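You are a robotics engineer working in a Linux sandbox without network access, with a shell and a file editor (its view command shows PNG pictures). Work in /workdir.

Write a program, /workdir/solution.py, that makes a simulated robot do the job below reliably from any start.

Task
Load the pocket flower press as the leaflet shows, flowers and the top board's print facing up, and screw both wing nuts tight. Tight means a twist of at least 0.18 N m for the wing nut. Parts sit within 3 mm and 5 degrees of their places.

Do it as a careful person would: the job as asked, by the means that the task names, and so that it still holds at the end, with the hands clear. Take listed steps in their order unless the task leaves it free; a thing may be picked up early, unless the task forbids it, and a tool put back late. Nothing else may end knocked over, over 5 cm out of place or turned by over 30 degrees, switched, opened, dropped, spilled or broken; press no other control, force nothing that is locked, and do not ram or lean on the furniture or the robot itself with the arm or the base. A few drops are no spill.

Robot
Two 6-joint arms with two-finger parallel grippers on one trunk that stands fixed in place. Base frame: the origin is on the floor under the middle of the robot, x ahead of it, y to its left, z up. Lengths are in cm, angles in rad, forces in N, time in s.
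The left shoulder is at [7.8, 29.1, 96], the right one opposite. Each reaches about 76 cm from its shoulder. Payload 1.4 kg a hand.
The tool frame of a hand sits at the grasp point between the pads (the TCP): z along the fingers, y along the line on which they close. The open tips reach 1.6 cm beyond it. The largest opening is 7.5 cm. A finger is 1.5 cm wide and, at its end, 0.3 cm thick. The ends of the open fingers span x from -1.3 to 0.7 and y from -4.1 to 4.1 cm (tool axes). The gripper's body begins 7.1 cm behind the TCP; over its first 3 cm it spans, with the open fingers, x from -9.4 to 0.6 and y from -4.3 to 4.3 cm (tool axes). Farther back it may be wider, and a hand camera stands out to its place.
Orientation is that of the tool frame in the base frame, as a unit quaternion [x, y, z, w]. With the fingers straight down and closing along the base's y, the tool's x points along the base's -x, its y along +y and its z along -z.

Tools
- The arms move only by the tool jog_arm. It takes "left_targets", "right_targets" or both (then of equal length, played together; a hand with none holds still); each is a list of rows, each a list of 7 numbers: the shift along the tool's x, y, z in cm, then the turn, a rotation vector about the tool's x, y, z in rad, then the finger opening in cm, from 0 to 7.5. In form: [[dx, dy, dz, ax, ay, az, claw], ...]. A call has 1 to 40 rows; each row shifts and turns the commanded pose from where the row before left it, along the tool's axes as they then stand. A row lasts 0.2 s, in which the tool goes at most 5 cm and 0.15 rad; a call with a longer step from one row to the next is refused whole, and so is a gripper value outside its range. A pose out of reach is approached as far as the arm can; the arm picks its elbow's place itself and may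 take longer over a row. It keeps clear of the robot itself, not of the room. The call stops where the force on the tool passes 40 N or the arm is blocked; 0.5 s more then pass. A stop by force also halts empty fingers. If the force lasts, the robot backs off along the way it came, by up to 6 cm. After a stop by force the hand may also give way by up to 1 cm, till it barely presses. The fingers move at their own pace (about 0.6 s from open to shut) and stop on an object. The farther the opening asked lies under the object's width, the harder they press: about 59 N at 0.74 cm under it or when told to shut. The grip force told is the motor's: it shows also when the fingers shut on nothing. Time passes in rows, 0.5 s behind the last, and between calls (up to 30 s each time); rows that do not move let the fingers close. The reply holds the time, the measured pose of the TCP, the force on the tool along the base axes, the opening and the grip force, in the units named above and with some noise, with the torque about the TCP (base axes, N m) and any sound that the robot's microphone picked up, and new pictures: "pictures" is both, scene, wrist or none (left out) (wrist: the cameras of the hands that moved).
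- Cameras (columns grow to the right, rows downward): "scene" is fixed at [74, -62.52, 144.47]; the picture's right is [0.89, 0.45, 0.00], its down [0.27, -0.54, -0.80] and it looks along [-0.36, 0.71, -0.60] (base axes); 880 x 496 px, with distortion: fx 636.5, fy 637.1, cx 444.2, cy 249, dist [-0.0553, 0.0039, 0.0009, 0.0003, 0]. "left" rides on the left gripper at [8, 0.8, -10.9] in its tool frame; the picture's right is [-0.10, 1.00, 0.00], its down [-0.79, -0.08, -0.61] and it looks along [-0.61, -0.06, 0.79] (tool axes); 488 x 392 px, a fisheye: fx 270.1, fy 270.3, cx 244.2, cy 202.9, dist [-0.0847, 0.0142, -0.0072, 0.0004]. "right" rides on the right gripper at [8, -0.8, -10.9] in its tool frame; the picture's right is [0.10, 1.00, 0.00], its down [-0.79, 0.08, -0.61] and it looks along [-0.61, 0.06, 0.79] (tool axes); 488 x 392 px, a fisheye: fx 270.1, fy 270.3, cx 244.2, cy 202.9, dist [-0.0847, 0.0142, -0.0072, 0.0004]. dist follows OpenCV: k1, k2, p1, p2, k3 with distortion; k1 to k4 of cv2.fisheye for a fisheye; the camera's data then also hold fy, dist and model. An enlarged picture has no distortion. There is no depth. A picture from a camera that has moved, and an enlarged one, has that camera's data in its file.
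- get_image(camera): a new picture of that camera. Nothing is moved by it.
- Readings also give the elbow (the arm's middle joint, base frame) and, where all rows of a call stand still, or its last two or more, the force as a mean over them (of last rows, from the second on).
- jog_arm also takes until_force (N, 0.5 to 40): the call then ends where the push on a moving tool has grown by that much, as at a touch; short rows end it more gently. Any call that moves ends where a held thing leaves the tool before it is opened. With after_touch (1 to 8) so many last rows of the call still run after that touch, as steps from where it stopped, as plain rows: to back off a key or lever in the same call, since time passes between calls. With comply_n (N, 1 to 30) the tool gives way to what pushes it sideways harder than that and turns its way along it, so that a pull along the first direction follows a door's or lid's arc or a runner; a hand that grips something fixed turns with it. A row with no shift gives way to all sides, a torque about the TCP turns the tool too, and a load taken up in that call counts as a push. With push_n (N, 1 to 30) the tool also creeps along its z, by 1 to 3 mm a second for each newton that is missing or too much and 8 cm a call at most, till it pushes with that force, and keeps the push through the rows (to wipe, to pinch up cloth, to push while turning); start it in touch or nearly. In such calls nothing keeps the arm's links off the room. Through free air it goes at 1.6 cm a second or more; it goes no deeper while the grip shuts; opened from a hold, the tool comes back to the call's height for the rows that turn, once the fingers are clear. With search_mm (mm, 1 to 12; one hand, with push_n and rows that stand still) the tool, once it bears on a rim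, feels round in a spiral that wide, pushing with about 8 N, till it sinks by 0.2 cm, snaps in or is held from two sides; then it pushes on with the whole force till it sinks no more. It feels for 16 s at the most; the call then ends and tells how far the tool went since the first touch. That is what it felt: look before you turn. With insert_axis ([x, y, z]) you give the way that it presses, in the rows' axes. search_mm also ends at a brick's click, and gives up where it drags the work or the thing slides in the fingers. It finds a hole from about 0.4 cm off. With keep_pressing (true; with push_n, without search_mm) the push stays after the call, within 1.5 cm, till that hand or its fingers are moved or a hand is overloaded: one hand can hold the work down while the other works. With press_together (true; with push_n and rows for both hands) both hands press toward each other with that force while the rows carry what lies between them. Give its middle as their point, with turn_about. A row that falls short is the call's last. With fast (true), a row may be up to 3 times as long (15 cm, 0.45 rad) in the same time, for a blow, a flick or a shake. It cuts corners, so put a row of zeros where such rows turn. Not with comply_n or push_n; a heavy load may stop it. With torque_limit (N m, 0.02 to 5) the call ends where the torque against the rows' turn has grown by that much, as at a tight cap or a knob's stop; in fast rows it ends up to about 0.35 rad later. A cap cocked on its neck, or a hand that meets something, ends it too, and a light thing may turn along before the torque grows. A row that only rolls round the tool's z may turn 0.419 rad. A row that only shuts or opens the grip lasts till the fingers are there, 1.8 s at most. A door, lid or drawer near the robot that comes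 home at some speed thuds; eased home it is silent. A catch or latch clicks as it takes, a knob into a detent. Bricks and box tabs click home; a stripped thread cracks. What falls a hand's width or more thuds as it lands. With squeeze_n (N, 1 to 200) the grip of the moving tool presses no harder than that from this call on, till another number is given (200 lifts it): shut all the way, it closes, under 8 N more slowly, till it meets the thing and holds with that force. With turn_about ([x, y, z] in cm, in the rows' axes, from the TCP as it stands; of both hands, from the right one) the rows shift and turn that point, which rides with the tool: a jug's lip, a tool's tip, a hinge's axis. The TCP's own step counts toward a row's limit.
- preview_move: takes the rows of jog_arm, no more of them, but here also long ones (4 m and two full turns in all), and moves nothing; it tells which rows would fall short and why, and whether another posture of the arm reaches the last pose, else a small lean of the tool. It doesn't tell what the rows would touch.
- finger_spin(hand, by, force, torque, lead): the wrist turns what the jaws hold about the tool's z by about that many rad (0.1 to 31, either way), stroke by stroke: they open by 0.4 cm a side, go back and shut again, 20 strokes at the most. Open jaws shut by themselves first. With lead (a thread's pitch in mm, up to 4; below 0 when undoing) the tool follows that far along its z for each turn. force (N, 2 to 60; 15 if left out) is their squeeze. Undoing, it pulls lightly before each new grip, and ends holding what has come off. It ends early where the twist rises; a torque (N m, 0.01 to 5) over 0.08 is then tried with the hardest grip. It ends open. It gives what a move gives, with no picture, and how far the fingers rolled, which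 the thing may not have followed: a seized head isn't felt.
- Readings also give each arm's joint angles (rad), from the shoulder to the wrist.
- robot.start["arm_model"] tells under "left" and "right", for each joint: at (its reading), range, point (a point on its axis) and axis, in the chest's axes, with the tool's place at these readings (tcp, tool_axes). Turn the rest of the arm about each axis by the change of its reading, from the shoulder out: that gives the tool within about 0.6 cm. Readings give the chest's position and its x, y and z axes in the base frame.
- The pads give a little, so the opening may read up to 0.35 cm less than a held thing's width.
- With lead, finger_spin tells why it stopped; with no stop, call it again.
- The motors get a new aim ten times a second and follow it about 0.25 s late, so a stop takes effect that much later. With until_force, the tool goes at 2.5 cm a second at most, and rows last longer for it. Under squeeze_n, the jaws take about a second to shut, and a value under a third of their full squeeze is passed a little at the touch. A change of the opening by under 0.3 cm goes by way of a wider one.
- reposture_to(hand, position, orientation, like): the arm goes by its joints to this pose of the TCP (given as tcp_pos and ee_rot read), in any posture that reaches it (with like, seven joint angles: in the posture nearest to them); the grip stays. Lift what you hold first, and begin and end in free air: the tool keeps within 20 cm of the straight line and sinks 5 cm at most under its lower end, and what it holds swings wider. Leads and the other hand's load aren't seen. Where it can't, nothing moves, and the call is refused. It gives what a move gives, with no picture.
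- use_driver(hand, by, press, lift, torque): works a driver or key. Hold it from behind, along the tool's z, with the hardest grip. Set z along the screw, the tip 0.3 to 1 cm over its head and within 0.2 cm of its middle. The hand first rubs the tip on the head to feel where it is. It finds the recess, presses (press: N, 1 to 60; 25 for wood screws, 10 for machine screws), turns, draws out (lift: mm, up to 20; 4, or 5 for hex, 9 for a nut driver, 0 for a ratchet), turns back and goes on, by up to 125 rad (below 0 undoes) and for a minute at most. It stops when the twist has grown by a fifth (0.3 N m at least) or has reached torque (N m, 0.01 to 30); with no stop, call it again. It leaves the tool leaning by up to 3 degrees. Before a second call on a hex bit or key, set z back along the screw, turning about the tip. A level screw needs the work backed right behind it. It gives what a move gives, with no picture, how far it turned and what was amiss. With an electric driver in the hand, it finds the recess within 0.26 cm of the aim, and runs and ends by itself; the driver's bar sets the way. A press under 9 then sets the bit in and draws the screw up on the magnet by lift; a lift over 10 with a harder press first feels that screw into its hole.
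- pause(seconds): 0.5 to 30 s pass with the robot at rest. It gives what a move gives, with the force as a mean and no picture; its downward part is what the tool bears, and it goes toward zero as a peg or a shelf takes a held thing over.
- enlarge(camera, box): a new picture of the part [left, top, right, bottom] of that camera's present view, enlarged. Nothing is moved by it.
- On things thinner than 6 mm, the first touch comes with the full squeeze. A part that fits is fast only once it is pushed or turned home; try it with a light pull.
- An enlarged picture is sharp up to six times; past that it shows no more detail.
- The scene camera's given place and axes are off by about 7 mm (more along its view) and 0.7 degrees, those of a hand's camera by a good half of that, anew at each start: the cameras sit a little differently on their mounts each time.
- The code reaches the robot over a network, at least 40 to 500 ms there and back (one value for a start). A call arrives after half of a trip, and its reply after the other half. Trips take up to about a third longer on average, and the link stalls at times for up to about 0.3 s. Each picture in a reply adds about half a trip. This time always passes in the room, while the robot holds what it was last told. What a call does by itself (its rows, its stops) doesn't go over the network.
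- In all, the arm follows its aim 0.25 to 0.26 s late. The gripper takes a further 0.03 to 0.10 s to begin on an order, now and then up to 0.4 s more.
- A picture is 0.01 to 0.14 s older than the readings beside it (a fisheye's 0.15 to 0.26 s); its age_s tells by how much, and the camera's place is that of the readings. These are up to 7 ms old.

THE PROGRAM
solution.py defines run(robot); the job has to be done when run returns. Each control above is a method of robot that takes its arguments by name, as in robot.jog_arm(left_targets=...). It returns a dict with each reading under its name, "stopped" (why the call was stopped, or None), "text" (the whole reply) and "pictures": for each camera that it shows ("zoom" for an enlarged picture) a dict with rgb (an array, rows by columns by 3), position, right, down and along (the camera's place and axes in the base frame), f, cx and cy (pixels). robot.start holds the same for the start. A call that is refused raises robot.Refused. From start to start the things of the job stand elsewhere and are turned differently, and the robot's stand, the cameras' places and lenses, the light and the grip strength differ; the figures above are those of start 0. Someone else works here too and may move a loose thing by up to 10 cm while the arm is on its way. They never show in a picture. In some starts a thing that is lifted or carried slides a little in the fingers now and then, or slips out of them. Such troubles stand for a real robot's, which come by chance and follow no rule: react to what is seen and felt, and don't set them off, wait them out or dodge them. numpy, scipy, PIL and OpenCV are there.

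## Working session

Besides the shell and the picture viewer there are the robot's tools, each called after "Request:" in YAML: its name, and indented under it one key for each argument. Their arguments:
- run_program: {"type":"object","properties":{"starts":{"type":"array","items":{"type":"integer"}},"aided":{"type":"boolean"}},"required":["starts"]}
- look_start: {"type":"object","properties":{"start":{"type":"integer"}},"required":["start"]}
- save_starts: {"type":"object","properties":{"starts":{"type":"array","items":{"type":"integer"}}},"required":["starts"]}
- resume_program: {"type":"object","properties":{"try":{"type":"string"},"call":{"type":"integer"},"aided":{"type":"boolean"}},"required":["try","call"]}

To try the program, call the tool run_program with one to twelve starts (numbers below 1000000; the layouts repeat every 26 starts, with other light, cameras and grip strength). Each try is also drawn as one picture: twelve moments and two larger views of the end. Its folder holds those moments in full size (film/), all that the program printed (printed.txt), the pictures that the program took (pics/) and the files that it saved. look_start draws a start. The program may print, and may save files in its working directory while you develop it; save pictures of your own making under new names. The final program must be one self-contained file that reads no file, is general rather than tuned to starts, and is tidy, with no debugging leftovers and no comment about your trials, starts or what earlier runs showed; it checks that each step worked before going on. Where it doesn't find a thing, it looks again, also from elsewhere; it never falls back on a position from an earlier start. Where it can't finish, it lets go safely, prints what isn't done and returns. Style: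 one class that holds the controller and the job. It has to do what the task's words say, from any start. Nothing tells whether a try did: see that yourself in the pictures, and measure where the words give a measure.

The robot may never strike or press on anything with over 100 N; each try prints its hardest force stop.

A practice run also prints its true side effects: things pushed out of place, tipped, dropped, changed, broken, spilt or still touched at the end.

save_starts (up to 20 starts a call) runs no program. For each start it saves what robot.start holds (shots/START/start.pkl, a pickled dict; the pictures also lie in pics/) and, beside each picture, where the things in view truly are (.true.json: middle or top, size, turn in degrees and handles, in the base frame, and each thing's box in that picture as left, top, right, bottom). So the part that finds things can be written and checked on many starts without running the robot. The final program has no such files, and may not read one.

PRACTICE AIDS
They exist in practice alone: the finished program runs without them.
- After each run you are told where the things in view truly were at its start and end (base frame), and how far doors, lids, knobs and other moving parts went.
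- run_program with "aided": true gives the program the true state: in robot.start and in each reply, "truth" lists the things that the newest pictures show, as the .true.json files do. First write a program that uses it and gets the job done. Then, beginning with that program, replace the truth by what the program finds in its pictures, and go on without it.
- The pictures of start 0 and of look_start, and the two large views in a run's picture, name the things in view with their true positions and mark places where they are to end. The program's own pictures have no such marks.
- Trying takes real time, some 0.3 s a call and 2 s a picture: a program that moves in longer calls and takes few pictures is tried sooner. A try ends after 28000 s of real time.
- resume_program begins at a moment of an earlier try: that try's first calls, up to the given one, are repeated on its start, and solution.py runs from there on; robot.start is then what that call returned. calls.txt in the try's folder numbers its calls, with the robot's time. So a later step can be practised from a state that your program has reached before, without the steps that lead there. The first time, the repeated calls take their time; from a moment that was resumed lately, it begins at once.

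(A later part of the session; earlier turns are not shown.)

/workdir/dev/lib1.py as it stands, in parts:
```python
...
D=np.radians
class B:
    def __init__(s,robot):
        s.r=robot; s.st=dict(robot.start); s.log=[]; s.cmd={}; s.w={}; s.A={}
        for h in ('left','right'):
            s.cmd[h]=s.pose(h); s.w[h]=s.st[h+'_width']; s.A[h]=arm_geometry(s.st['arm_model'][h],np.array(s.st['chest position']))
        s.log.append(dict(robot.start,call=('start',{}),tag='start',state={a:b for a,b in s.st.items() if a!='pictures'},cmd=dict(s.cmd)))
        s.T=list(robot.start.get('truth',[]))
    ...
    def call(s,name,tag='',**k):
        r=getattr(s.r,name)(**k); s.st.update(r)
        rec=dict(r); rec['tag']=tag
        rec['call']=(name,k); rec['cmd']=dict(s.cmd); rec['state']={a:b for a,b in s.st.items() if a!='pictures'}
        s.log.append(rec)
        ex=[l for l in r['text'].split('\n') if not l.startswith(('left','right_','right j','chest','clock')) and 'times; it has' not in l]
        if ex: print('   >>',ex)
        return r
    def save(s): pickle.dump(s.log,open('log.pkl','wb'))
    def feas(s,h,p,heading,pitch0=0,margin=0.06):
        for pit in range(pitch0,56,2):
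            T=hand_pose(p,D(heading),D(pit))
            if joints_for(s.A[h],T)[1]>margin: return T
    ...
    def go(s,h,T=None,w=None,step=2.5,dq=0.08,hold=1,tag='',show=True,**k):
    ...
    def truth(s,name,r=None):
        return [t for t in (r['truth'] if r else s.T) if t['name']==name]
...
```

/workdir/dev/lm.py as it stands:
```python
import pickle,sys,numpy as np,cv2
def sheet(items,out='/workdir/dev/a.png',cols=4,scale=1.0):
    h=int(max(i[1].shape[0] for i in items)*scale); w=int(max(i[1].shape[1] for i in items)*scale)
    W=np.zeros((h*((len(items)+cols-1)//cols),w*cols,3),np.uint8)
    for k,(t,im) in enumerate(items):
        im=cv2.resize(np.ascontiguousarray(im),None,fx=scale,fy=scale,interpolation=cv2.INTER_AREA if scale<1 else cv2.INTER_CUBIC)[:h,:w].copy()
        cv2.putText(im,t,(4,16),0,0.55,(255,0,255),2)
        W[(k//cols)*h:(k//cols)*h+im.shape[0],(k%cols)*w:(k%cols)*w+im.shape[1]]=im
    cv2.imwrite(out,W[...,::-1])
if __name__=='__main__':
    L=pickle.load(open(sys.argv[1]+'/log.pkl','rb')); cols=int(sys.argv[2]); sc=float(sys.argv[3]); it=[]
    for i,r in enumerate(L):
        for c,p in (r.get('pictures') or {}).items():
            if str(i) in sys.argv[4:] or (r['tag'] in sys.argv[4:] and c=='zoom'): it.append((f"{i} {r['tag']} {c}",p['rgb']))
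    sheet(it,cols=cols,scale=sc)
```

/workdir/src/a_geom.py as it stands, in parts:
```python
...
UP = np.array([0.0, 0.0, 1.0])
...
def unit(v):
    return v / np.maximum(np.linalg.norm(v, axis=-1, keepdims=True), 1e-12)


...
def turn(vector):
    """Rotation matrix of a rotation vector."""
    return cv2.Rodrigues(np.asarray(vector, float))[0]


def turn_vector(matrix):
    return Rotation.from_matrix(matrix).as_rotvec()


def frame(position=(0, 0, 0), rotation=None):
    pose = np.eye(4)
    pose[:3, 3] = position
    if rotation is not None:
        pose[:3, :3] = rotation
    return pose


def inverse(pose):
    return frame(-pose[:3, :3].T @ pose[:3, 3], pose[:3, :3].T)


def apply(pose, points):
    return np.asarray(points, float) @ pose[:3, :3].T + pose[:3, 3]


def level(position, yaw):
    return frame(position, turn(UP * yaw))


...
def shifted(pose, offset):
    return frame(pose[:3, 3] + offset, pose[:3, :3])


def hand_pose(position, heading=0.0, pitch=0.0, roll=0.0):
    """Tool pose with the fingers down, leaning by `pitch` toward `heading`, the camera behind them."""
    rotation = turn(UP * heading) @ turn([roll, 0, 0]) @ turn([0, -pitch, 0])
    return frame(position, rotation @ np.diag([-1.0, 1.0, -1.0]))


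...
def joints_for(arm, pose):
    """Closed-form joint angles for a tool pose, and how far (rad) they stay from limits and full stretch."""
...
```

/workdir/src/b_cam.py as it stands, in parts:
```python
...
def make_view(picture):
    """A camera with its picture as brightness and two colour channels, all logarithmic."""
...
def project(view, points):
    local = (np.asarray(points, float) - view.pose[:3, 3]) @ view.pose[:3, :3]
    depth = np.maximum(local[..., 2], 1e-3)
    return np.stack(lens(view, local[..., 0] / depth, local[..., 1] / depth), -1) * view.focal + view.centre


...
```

View /workdir/dev/a.png

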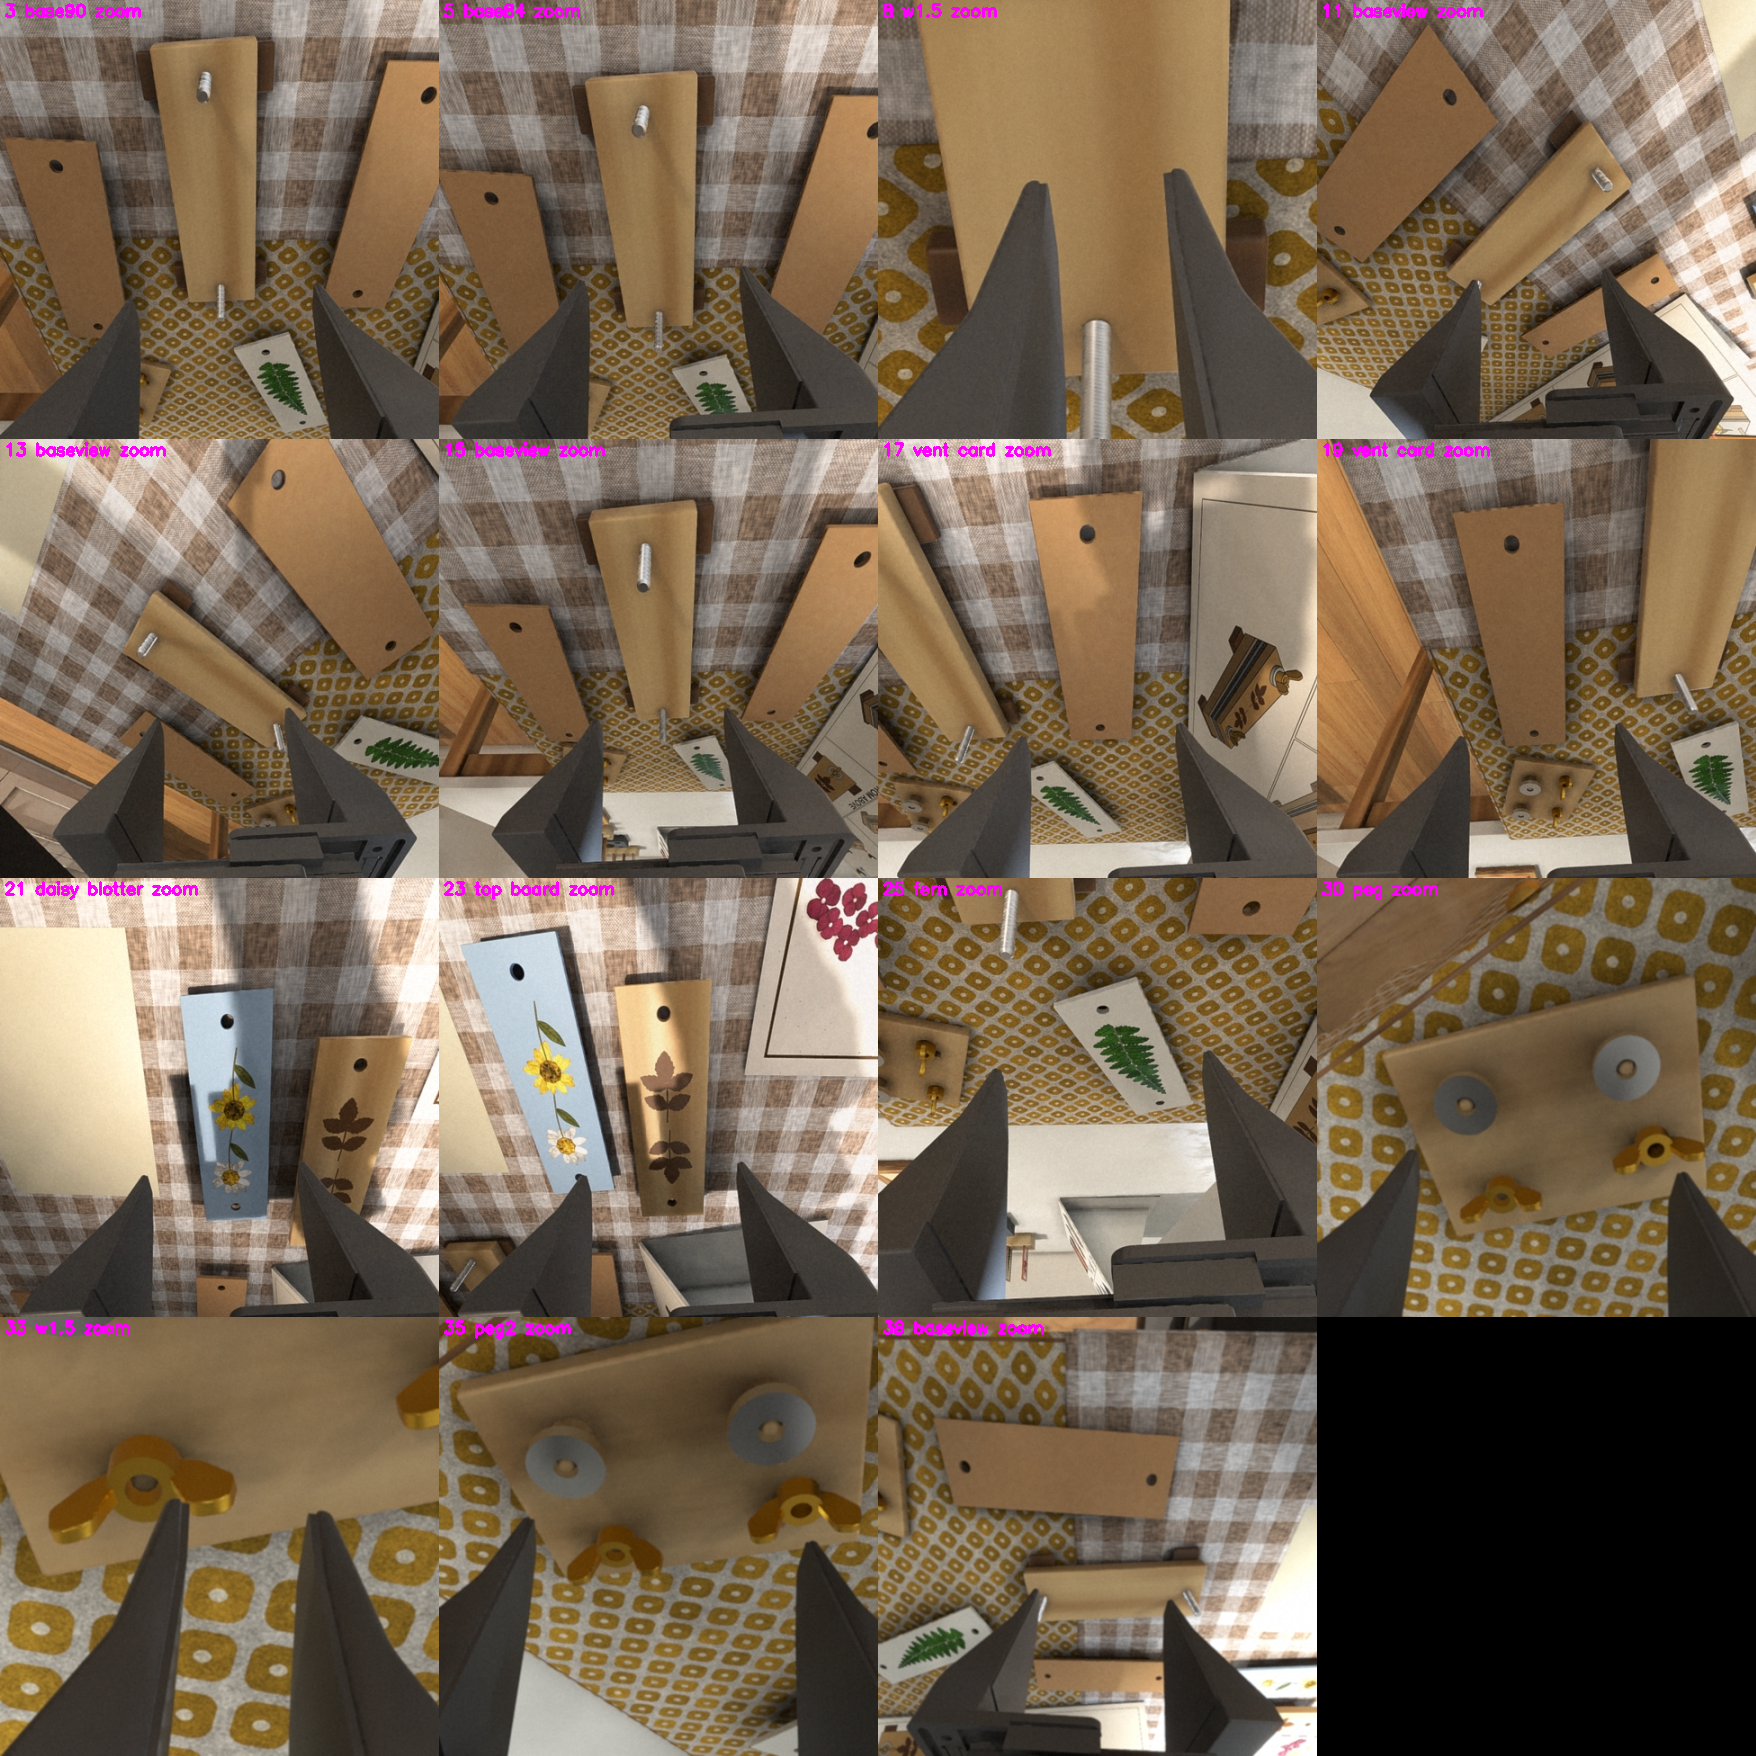

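```bash
cd /workdir; cat > src/c_fit.py <<'E'


# An outline is an array of rows: point (3), tangent (3), outward direction (3), plain band behind it (cm), weight.
def line(start, end, outward, band=0.0, weight=1.0, spacing=0.25):
    start, end = np.asarray(start, float), np.asarray(end, float)
    count = max(2, int(np.linalg.norm(end - start) / spacing))
    points = start + np.outer((np.arange(count) + 0.5) / count, end - start)
    return np.hstack([points, np.tile([*unit(end - start), *outward, band, weight], (count, 1))])


def arc(centre, radius, count, band=0.0, weight=1.0, sense=1, facing=None, limit=0.15):
    """A level circle, or the part of it that faces one way; sense -1 makes it the rim of a hole."""
    angles = (np.arange(count) + 0.5) * 2 * np.pi / count
    radial = np.column_stack([np.cos(angles), np.sin(angles), np.zeros(count)])
    rows = np.hstack([centre + radius * radial, np.cross(UP, radial), sense * radial, np.tile([band, weight], (count, 1))])
    return rows if facing is None else rows[radial[:, :2] @ unit(facing[:2]) > limit]


def cylinder_sides(eye, foot, radius, height, weight=1.0, spacing=0.2):
    side = unit(np.cross(UP, eye - foot))
    return np.vstack([line(foot + s * side * radius, foot + s * side * radius + UP * height, s * side, 0, weight, spacing)
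                      for s in (1, -1)])


def slab(eye, length, width, thickness, band=0.3, spacing=0.25):
    """Edges of a plate whose top face is centred on the origin."""
    edges = []
    for outward, half, along in (((1, 0, 0), length / 2, width), ((-1, 0, 0), length / 2, width),
                                 ((0, 1, 0), width / 2, length), ((0, -1, 0), width / 2, length)):
        outward = np.array(outward, float)
        middle, reach = outward * half, np.cross(UP, outward) * (along / 2 - 0.2)
        step = spacing * (1.0 if along == width else 1.5)
        side_shows = thickness * (eye - middle) @ outward / max(eye[2], 1.0)
        if side_shows > 0.015:
            low = middle - UP * thickness
            edges.append(line(low - reach, low + reach, outward, 0.0 if side_shows > 0.1 else band, 0.5, step))
        if not 0.015 < side_shows <= 0.1:
            edges.append(line(middle - reach, middle + reach, outward, band, 1.0 if side_shows <= 0.1 else 0.6, step))
    return np.vstack(edges)


def moved(outline, pose):
    rotation = pose[:3, :3].T
    return np.hstack([apply(pose, outline[:, :3]), outline[:, 3:6] @ rotation, outline[:, 6:9] @ rotation, outline[:, 9:]])


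def nudged(pose, step):
    return pose @ frame(step[:3], turn(step[3:]))


def sample(image, pixels):
    pixels = np.asarray(pixels, np.float32)
    flat = pixels.reshape(-1, pixels.shape[-2], 2)
    values = cv2.remap(image, flat[..., 0], flat[..., 1], cv2.INTER_LINEAR, borderMode=cv2.BORDER_REPLICATE)
    return values.reshape(pixels.shape[:-1] + image.shape[2:])


def edge_profiles(view, outline, pose, reach, hidden):
    """Edge strength across each outline point, and how the point moves across its edge with the pose."""
    def pixels(points, at=pose):
        return project(view, apply(at, points))

    points = outline[:, :3]
    here = pixels(points)
    tangent = unit(pixels(points + 0.01 * outline[:, 3:6]) - here)
    normal = tangent[:, ::-1] * [1, -1]
    scale = np.sum((pixels(points + 0.01 * outline[:, 6:9]) - here) * normal, 1) / 0.01
    normal *= np.where(scale < 0, -1, 1)[:, None]
    seen = np.all((here > 3) & (here < view.size - 4), 1)
    if hidden is not None:
        seen &= sample(hidden, here[None])[0] < 0.05
    if seen.sum() < 4:
        return None
    slopes = np.column_stack([np.sum((pixels(points, nudged(pose, step)) - here) * normal, 1) / 1e-3
                              for step in np.eye(6) * 1e-3])
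    here, tangent, normal, scale, slopes, outline = (a[seen] for a in (here, tangent, normal, scale, slopes, outline))
    margin = 16
    offsets = np.arange(-reach - margin, reach + margin + 1)
    grid = here[:, None] + normal[:, None] * offsets[None, :, None]
    profile = np.mean([sample(view.image, grid + tangent[:, None] * k) for k in (-2, -1, 0, 1, 2)], 0)
    change = ndimage.gaussian_filter1d(profile, 1.0, axis=1, order=1) * [1.0, 1.8, 1.5]
    steepness = np.linalg.norm(change, axis=2)
    strength = steepness ** 2 / (steepness ** 2 + 0.03 ** 2)
    if hidden is not None:
        strength *= sample(hidden, grid) < 0.05
    total = np.cumsum(strength, 1)
    band = np.clip(outline[:, 9] * np.abs(scale), 2, margin - 5).astype(int)[:, None]
    index = np.arange(margin, margin + 2 * reach + 1)[None].repeat(len(here), 0)
    behind = (np.take_along_axis(total, index - 4, 1) - np.take_along_axis(total, index - 4 - band, 1)) / band
    merit = strength[:, margin:-margin] * (1 - np.minimum(1.5 * behind, 0.9) * (outline[:, 9:10] > 0))
    left, middle, right = (steepness[:, margin + k:steepness.shape[1] - margin + k] for k in (-1, 0, 1))
    merit = np.where((middle >= left) & (middle > right), merit, 0.0)
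    exact = offsets[margin:-margin] + 0.5 * (right - left) / np.maximum(2 * middle - left - right, 1e-9)
    best = np.argsort(-merit, 1)[:, :5]
    return slopes, np.take_along_axis(exact, best, 1), np.take_along_axis(merit, best, 1), outline[:, 10]


def solve_edges(slopes, offsets, merit, weight, information, pull, draws):
    """The pose step that puts most outline points on edges: random minimal sets, then reweighted least squares."""
    count = len(slopes)

    def support(steps, width):
        miss = offsets[None] - (steps @ slopes.T)[:, :, None]
        near = merit[None] * np.exp(-0.5 * (miss / width) ** 2)
        pick = near.argmax(2)
        return near.max(2), offsets[np.arange(count)[None], pick]

    def score(steps, width):
        return support(steps, width)[0] @ weight - 0.5 * np.einsum("ki,ij,kj->k", steps - pull, information, steps - pull)

    steps = np.zeros((1, 6))
    if draws:
        random = np.random.default_rng(0)
        leverage = np.einsum("ni,ij,nj->n", slopes, np.linalg.inv(slopes.T @ slopes + information), slopes)
        chance = (merit ** 3 * leverage[:, None]).ravel() + 1e-12
        rows, columns = np.divmod(random.choice(chance.size, (draws, 7), p=chance / chance.sum()), merit.shape[1])
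        a = slopes[rows]
        right = np.einsum("kni,kn->ki", a, offsets[rows, columns]) + information @ pull
        steps = np.vstack([steps, np.linalg.solve(a.transpose(0, 2, 1) @ a + information, right[..., None])[..., 0]])
        steps = steps[np.argsort(-score(steps, 2.5))[:24]]
    for width in (2.5, 2.0, 1.5, 1.2, 1.0, 0.8, 0.8):
        near, target = support(steps, width)
        weighted = (near * weight)[:, :, None] * slopes[None]
        normal = weighted.transpose(0, 2, 1) @ slopes + information
        steps = np.linalg.solve(normal, (np.einsum("kni,kn->ki", weighted, target) + information @ pull)[..., None])[..., 0]
    best = np.argmax(score(steps, 1.0))
    return steps[best], support(steps[best:best + 1], 1.2)[0][0], normal[best]


def fit_shape(views, shape, guess, spread, reaches=(24, 8, 4)):
    """Fit a shape's outline to pictures. `spread` holds the guess's doubt along and about the shape's own axes.

    Returns the pose, the share of the outline that lies on edges, and the remaining doubt.
    """
    information, pose = np.diag(1 / np.square(spread)), guess
    for reach in reaches:
        parts = [edge_profiles(view, shape(apply(inverse(pose), view.pose[:3, 3])), pose, reach, getattr(view, "hidden", None))
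                 for view in views]
        parts = [part for part in parts if part is not None]
        if not parts:
            return Record(pose=guess, quality=0.0, doubt=np.array(spread, float), count=0)
        slopes, offsets, merit, weight = (np.concatenate(a) for a in zip(*parts))
        back = inverse(pose) @ guess
        pull = np.r_[back[:3, 3], turn_vector(back[:3, :3])]
        step, near, normal = solve_edges(slopes, offsets, merit, weight, information, pull, 1500 if reach > 5 else 0)
        pose = nudged(pose, step)
    return Record(pose=pose, quality=near @ weight / weight.sum(), doubt=np.sqrt(np.diag(np.linalg.inv(normal))), count=len(near))
E
cat > dev/vis.py <<'E'
import glob,pickle,sys
for f in sorted(glob.glob('/workdir/src/[a-f]_*.py')): exec(compile(open(f).read(),f,'exec'))
from lm import sheet
np.set_printoptions(precision=2,suppress=True,linewidth=200)
def draw(view,shape,pose,img=None,col=(255,0,255),k=1):
    img=cv2.resize(view.rgb,None,fx=k,fy=k,interpolation=cv2.INTER_CUBIC) if img is None else img
    o=shape(apply(inverse(pose),view.pose[:3,3]))
    for u,v in (project(view,apply(pose,o[:,:3]))+0.5)*k-0.5:
        if abs(u)<5000 and abs(v)<5000: cv2.circle(img,(int(round(u*8)),int(round(v*8))),6,col,-1,cv2.LINE_AA,3)
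    return img
def load(d): return pickle.load(open(f'/workdir/runs/{d}/log.pkl','rb'))
def tcp(r,h): s=r['state']; return frame(s[h+'_tcp_pos'],Rotation.from_quat(s[h+'_ee_rot']).as_matrix())
E
cat > dev/t1.py <<'E'
from vis import *
it=[]
for d in ('005_start0','005_start3','005_start6'):
    L=load(d); t=[t for t in L[0]['truth'] if t['name']=='pocket press base'][0]
    G=level([*t['centre'][:2],78],np.radians(t['yaw']))
    for i,r in enumerate(L[:16]):
        if r['tag'] in('base90','base84','baseview') and 'zoom' in r['pictures']:
            v=make_view(r['pictures']['zoom']); sh=lambda e:slab(e,16,5.2,1.2)
            t0=time.time(); f=fit_shape([v],sh,G,[1,1,1,.06,.06,.06],(45,12,4)); E=f.pose@inverse(G)
            T=tcp(r,'left'); 
            print(d,i,'q %.2f'%f.quality,'true-read tcp',apply(inverse(E),T[:3,3])-T[:3,3],'rot',-np.degrees(turn_vector(E[:3,:3])),'doubt',f.doubt*[1,1,1,57,57,57],'%.2fs'%(time.time()-t0))
            it.append((f'{d} {i}',draw(v,sh,f.pose,draw(v,sh,G,col=(0,255,255)))))
sheet(it,cols=5,scale=0.72)
E
cd dev; python3 t1.py
```

```text
005_start0 3 q 0.78 true-read tcp [ 0.94  0.08 -0.71] rot [ 2.71  0.96 -2.77] doubt [0.01 0.01 0.05 1.1  0.43 0.09] 0.09s
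005_start0 5 q 0.75 true-read tcp [ 0.84  0.04 -0.64] rot [ 2.93  1.03 -3.03] doubt [0.01 0.01 0.04 1.07 0.35 0.09] 0.06s
005_start0 11 q 0.75 true-read tcp [ 0.34  0.17 -0.84] rot [ 4.97 -1.88 -3.28] doubt [0.02 0.02 0.06 0.81 0.5  0.18] 0.08s
005_start0 13 q 0.71 true-read tcp [ 0.79  0.38 -1.02] rot [-1.57  4.68 -2.8 ] doubt [0.03 0.03 0.06 0.67 0.61 0.28] 0.09s
005_start0 15 q 0.71 true-read tcp [ 0.75 -0.23 -0.74] rot [ 3.55  0.71 -2.58] doubt [0.01 0.01 0.04 0.96 0.24 0.1 ] 0.07s
005_start3 3 q 0.78 true-read tcp [-0.41  1.1   0.18] rot [0.48 3.14 1.93] doubt [0.01 0.01 0.05 1.1  0.32 0.09] 0.06s
005_start3 5 q 0.76 true-read tcp [-0.33  1.02  0.3 ] rot [0.88 2.49 2.14] doubt [0.01 0.01 0.04 1.02 0.29 0.08] 0.06s
005_start3 11 q 0.71 true-read tcp [-0.19  0.55  0.26] rot [0.67 2.65 2.19] doubt [0.02 0.02 0.06 0.77 0.56 0.19] 0.07s
005_start3 13 q 0.71 true-read tcp [0.03 1.56 0.17] rot [1.17 2.6  2.54] doubt [0.02 0.03 0.07 0.74 0.66 0.27] 0.07s
005_start3 15 q 0.77 true-read tcp [-0.55  1.16 -0.22] rot [0.45 3.17 1.35] doubt [0.02 0.01 0.04 0.9  0.24 0.1 ] 0.07s
005_start6 3 q 0.83 true-read tcp [-0.68  0.49  0.51] rot [-0.26  0.71  1.66] doubt [0.02 0.01 0.05 1.28 0.45 0.09] 0.07s
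005_start6 5 q 0.85 true-read tcp [-0.59  0.55  0.46] rot [-0.55  1.26  1.62] doubt [0.02 0.01 0.04 1.01 0.33 0.09] 0.07s
005_start6 11 q 0.79 true-read tcp [-0.59 -0.64  0.28] rot [ 2.22 -0.91  1.33] doubt [0.02 0.02 0.07 0.76 0.59 0.21] 0.10s
005_start6 13 q 0.73 true-read tcp [0.06 1.43 0.12] rot [-3.78  3.98  1.83] doubt [0.02 0.03 0.07 0.71 0.61 0.27] 0.09s
005_start6 15 q 0.75 true-read tcp [-0.64  0.33  0.1 ] rot [-0.6   2.59  0.85] doubt [0.02 0.01 0.04 0.91 0.23 0.1 ] 0.07s
```

View /workdir/dev/a.png

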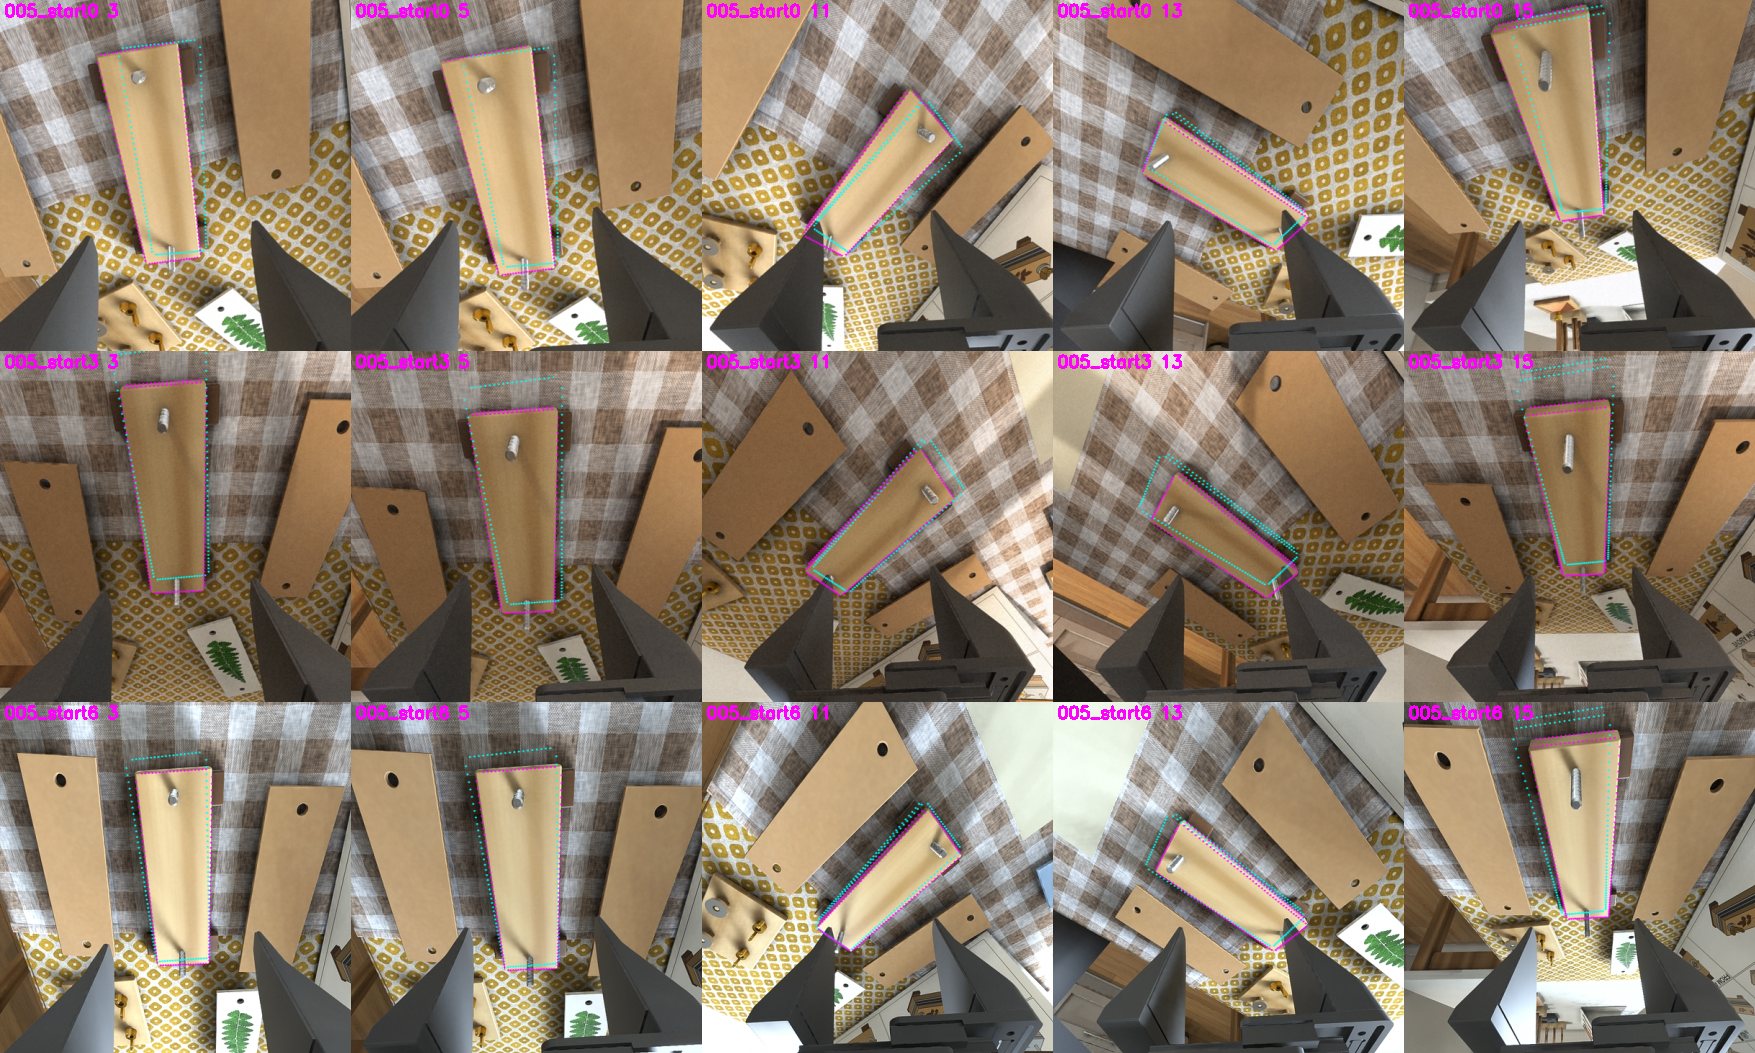

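```bash
cd /workdir/dev; cat >> vis.py <<'E'
def ortho(view,pose,x0,x1,y0,y1,res=0.01,plane='xy',off=0,grid=0.5):
    a,b=np.meshgrid(np.arange(x0,x1,res),np.arange(y1,y0,-res))
    P={'xy':np.dstack([a,b,a*0+off]),'xz':np.dstack([a,a*0+off,b]),'yz':np.dstack([a*0+off,a,b])}[plane]
    im=sample(view.rgb,project(view,apply(pose,P))).copy()
    im=(255*(im/max(np.percentile(im,99),1)).clip(0,1)**0.8).astype(np.uint8)
    for g in np.arange(np.ceil(x0/grid)*grid,x1,grid):
        u=int(round((g-x0)/res)); im[::4,min(u,im.shape[1]-1)]=(0,255,255); cv2.putText(im,'%g'%round(g,2),(u+1,im.shape[0]-3),0,0.35,(255,255,255),1)
    for g in np.arange(np.ceil(y0/grid)*grid,y1,grid):
        v=int(round((y1-g)/res)); im[min(v,im.shape[0]-1),::4]=(0,255,255); cv2.putText(im,'%g'%round(g,2),(1,v-2),0,0.35,(255,255,255),1)
    return im
def png(path):
    import json
    p=json.load(open(path+'.json')); p['rgb']=cv2.imread(path+'.png')[...,::-1].copy(); return make_view(p)
E
cat > t2.py <<'E'
from vis import *
it=[]
sh=lambda e:slab(e,16,5.2,1.2)
G=level([43.3,8.3,78],np.radians(-52))
vs=[png(f'../runs/004_start0/pics/00{i}_zoom') for i in (7,8,9)]
f=fit_shape(vs[:1],sh,G,[1,1,1,.06,.06,.06],(45,12,4)); f=fit_shape(vs,sh,f.pose,[1,1,1,.06,.06,.06],(6,4))
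it.append(('near top',ortho(vs[1],f.pose,-9,-4,-1,4)))
it.append(('far top',ortho(vs[2],f.pose,4,9,-2.5,2.5)))
it.append(('far yz',ortho(vs[2],f.pose,-2.5,2.5,-.5,4.5,plane='yz',off=6.5)))
v=png('../runs/003_start0/pics/007_zoom'); f=fit_shape([v],sh,G,[1,1,.3,.01,.01,.02],(80,12,4)); print(f)
it.append(('scene yz',ortho(v,f.pose,-2.5,2.5,-.5,4.5,plane='yz',off=6.5)))
it.append(('scene yz8',ortho(v,f.pose,-1,4,-3,2,plane='yz',off=8)))
it.append(('scene foot',ortho(v,f.pose,4,9,-0.5,4.5,off=-1.2)))
sh=lambda e:slab(e,16,5.2,.4)
f=fit_shape([v],sh,level([46.7,17.7,78],np.radians(-45)),[1,1,.3,.01,.01,.02],(80,12,4)); print(f)
it.append(('vent',ortho(v,f.pose,4,9,-2.5,2.5)))
L=load('005_start6'); r=[r for r in L if r['tag']=='vent card' and 'zoom' in r['pictures']][0]; v=make_view(r['pictures']['zoom'])
f=fit_shape([v],sh,level([53.7,24.7,78],np.radians(-45)),[1,1,1,.06,.06,.06],(45,12,4)); print(f)
it.append(('vent',ortho(v,f.pose,-9,-4,-2.5,2.5)))
v=png('../runs/003_start0/pics/006_zoom'); sh=lambda e:slab(e,11,8.4,.8)
f=fit_shape([v],sh,level([49,-9.7,76.8],np.radians(-30)),[1,1,.3,.01,.01,.02],(100,12,4)); print(f)
it.append(('washer z1.4',ortho(v,f.pose,0.3,5.3,-4.5,0.5,off=1.4)))
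it.append(('nut z.9',ortho(v,f.pose,0.3,5.3,-0.5,4.5,off=.9)))
it.append(('nut xz',ortho(v,f.pose,0.3,5.3,-1.5,3.5,plane='xz',off=2.2)))
it.append(('peg',draw(v,sh,f.pose)[:,100:600]))
sheet(it,cols=4,scale=0.9)
E
python3 t2.py
```

```text
namespace(pose=array([[ 0.62,  0.79,  0.  , 43.32],
       [-0.79,  0.62, -0.01, 10.19],
       [-0.01,  0.  ,  1.  , 77.23],
       [ 0.  ,  0.  ,  0.  ,  1.  ]]), quality=np.float64(0.6744510555791323), doubt=array([0.13, 0.04, 0.12, 0.01, 0.  , 0.  ]), count=180)
namespace(pose=array([[ 0.71,  0.71,  0.  , 46.67],
       [-0.71,  0.71,  0.  , 19.49],
       [-0.  , -0.  ,  1.  , 77.32],
       [ 0.  ,  0.  ,  0.  ,  1.  ]]), quality=np.float64(0.8444531022479717), doubt=array([0.18, 0.09, 0.16, 0.  , 0.  , 0.  ]), count=180)
namespace(pose=array([[ 0.69,  0.73, -0.03, 54.55],
       [-0.73,  0.69, -0.  , 24.71],
       [ 0.02,  0.02,  1.  , 77.52],
       [ 0.  ,  0.  ,  0.  ,  1.  ]]), quality=np.float64(0.9103538609885826), doubt=array([0.01, 0.01, 0.04, 0.02, 0.01, 0.  ]), count=120)
namespace(pose=array([[ 0.86,  0.51, -0.01, 48.73],
       [-0.51,  0.86, -0.  , -7.18],
       [ 0.01,  0.  ,  1.  , 75.06],
       [ 0.  ,  0.  ,  0.  ,  1.  ]]), quality=np.float64(0.7687706409485785), doubt=array([0.06, 0.04, 0.09, 0.  , 0.  , 0.  ]), count=180)
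```

View /workdir/dev/a.png

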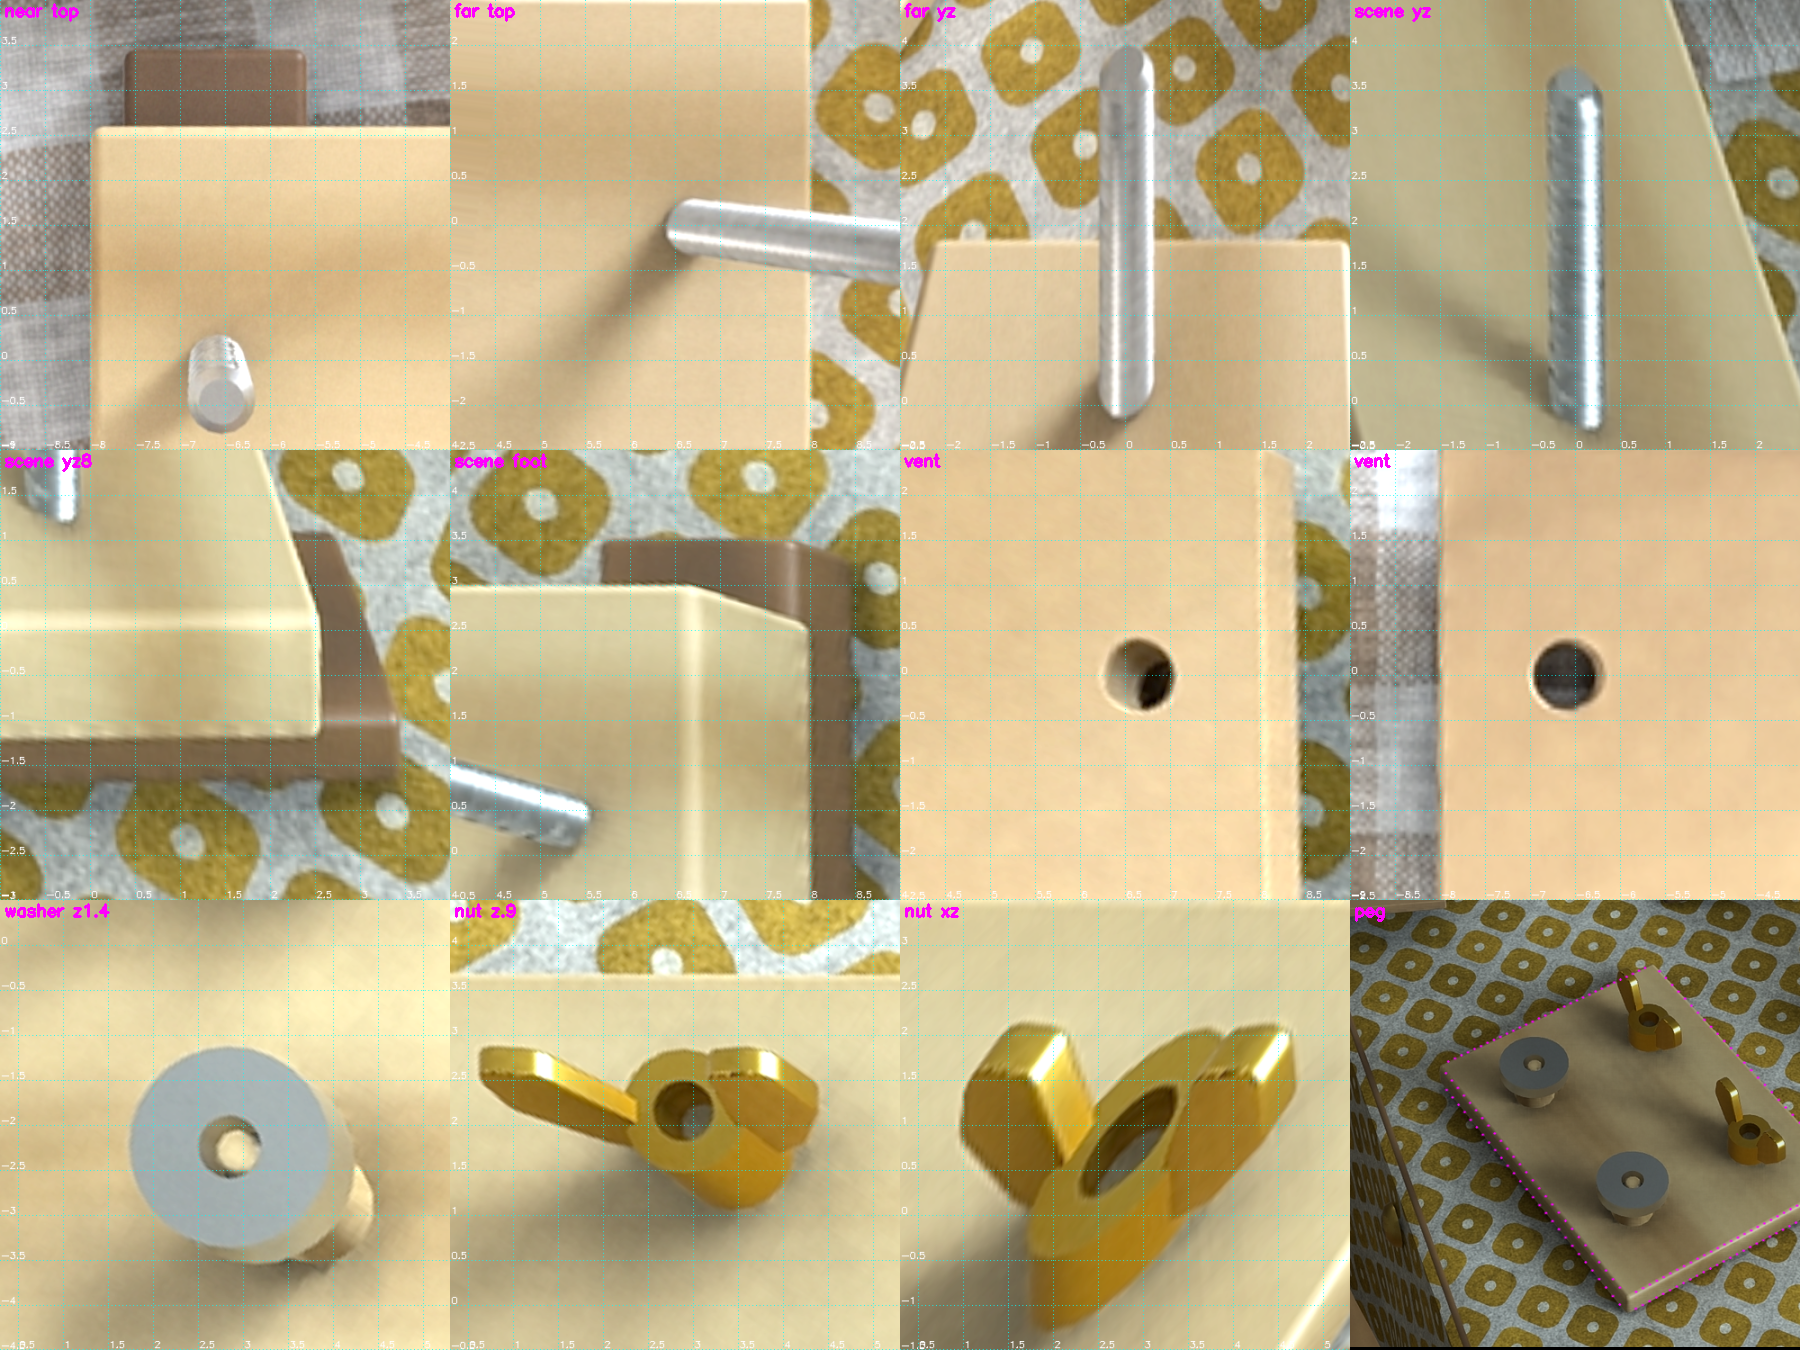

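```bash
cd /workdir; sed -i "s/s.w\[h\]=s.st\[h+'_width'\]/s.w[h]=min(7.5,s.st[h+'_width'])/" dev/lib1.py
cat >> dev/lib1.py <<'E'
    def aim(s,h,pts,tag='',pad=1.1):
        p=s.r.start['pictures'][h]; v=make_view(p)
        if h!='scene':
            T0=frame(s.r.start[h+'_tcp_pos'],Rotation.from_quat(s.r.start[h+'_ee_rot']).as_matrix())
            v.pose=s.pose(h)@inverse(T0)@v.pose
        uv=project(v,pts); lo,hi=uv.min(0),uv.max(0); c=(lo+hi)/2; r=max(hi-lo)/2*pad
        box=[max(0,c[0]-r),max(0,c[1]-r),min(v.size[0],c[0]+r),min(v.size[1],c[1]+r)]
        if box[2]-box[0]<20 or box[3]-box[1]<20: return
        return s.call('enlarge',tag,camera=h,box=list(map(float,box)))
E
cat > dev/e3.py <<'E'
def run(robot):
    b=B(robot)
    t=b.truth('pocket press base')[0]; c=np.array(t['centre']); y=(t['yaw']+90)%180-90
    G=level([c[0],c[1],78.2],D(y)); pts=apply(G,[(i*9.5,j*4.5,k) for i in(-1,1) for j in(-1,1) for k in (0,2)])
    P=lambda c,z:np.array([c[0],c[1],z])
    rng=np.random.default_rng(1)
    try:
        b.go('right',hand_pose([22,-48,95],D(-30)),show=False)
        for h,hd0,park in (('left',y,hand_pose([26,38,95],D(10))),('right',35,hand_pose([22,-48,95],D(-30)))):
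            b.go(h,b.feas(h,P(c,90)+([-6,5,0] if h=='left' else [-6,-8,0]),hd0),show=False)
            n=0
            for k in range(3000):
                hd=hd0+(rng.uniform(-85,60) if h=='left' else rng.uniform(-110,85))
                T=hand_pose(P(c,rng.uniform(85,90))+np.r_[rng.uniform(-6,1,1),rng.uniform(-4,2,1),0],D(hd),D(rng.uniform(-8,25)),D(rng.uniform(-15,15)))
                q,m=joints_for(b.A[h],T)
                loc=apply(inverse(T),G[:3,3])
                if m<0.08 or abs(loc[1])>3.5 or loc[0]<0 or loc[0]>6: continue
                q0=joints_for(b.A[h],b.cmd[h])[0]
                if abs(q[5]-q0[5])>1.2: continue
                b.go(h,T,show=False,hold=2); b.aim(h,pts,'v'+h); n+=1
                if n>=18: break
            if h=='left':
                T=b.feas(h,P(c,85),y,4); b.go(h,T,show=False)
                for d in [(0,0,0),(.4,0,0),(.8,0,0),(.4,0,0),(0,0,0),(0,.4,0),(0,.8,0),(0,.4,0),(0,0,0),(0,0,.5),(0,0,1),(0,0,.5),(0,0,0)]:
                    b.go(h,shifted(T,d),show=False,hold=2); b.aim(h,pts,'fine')
                sc=robot.start['pictures']['scene']['position']; az=np.degrees(np.arctan2(*(P(c,0)-sc)[1::-1]))
                for hd in (az-90,az-180):
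                    T=b.feas(h,P(c,87)+[-6,2,0],hd)
                    if T is None: continue
                    b.go(h,T,w=3,show=False,hold=3); b.aim('scene',apply(b.pose(h),[(-4,-4,3),(4,4,3),(-4,4,-4),(4,-4,-4)]),'finger')
                    b.aim('scene',apply(b.pose(h),[(-14,-8,3),(12,8,3),(-14,8,-30),(12,-8,-30)]),'hand')
                b.go(h,w=7.5,show=False)
            b.go(h,park,show=False)
    finally: b.save()
E
cat src/a_geom.py src/b_cam.py dev/lib1.py dev/e3.py > solution.py
```

```text
(no output)
```

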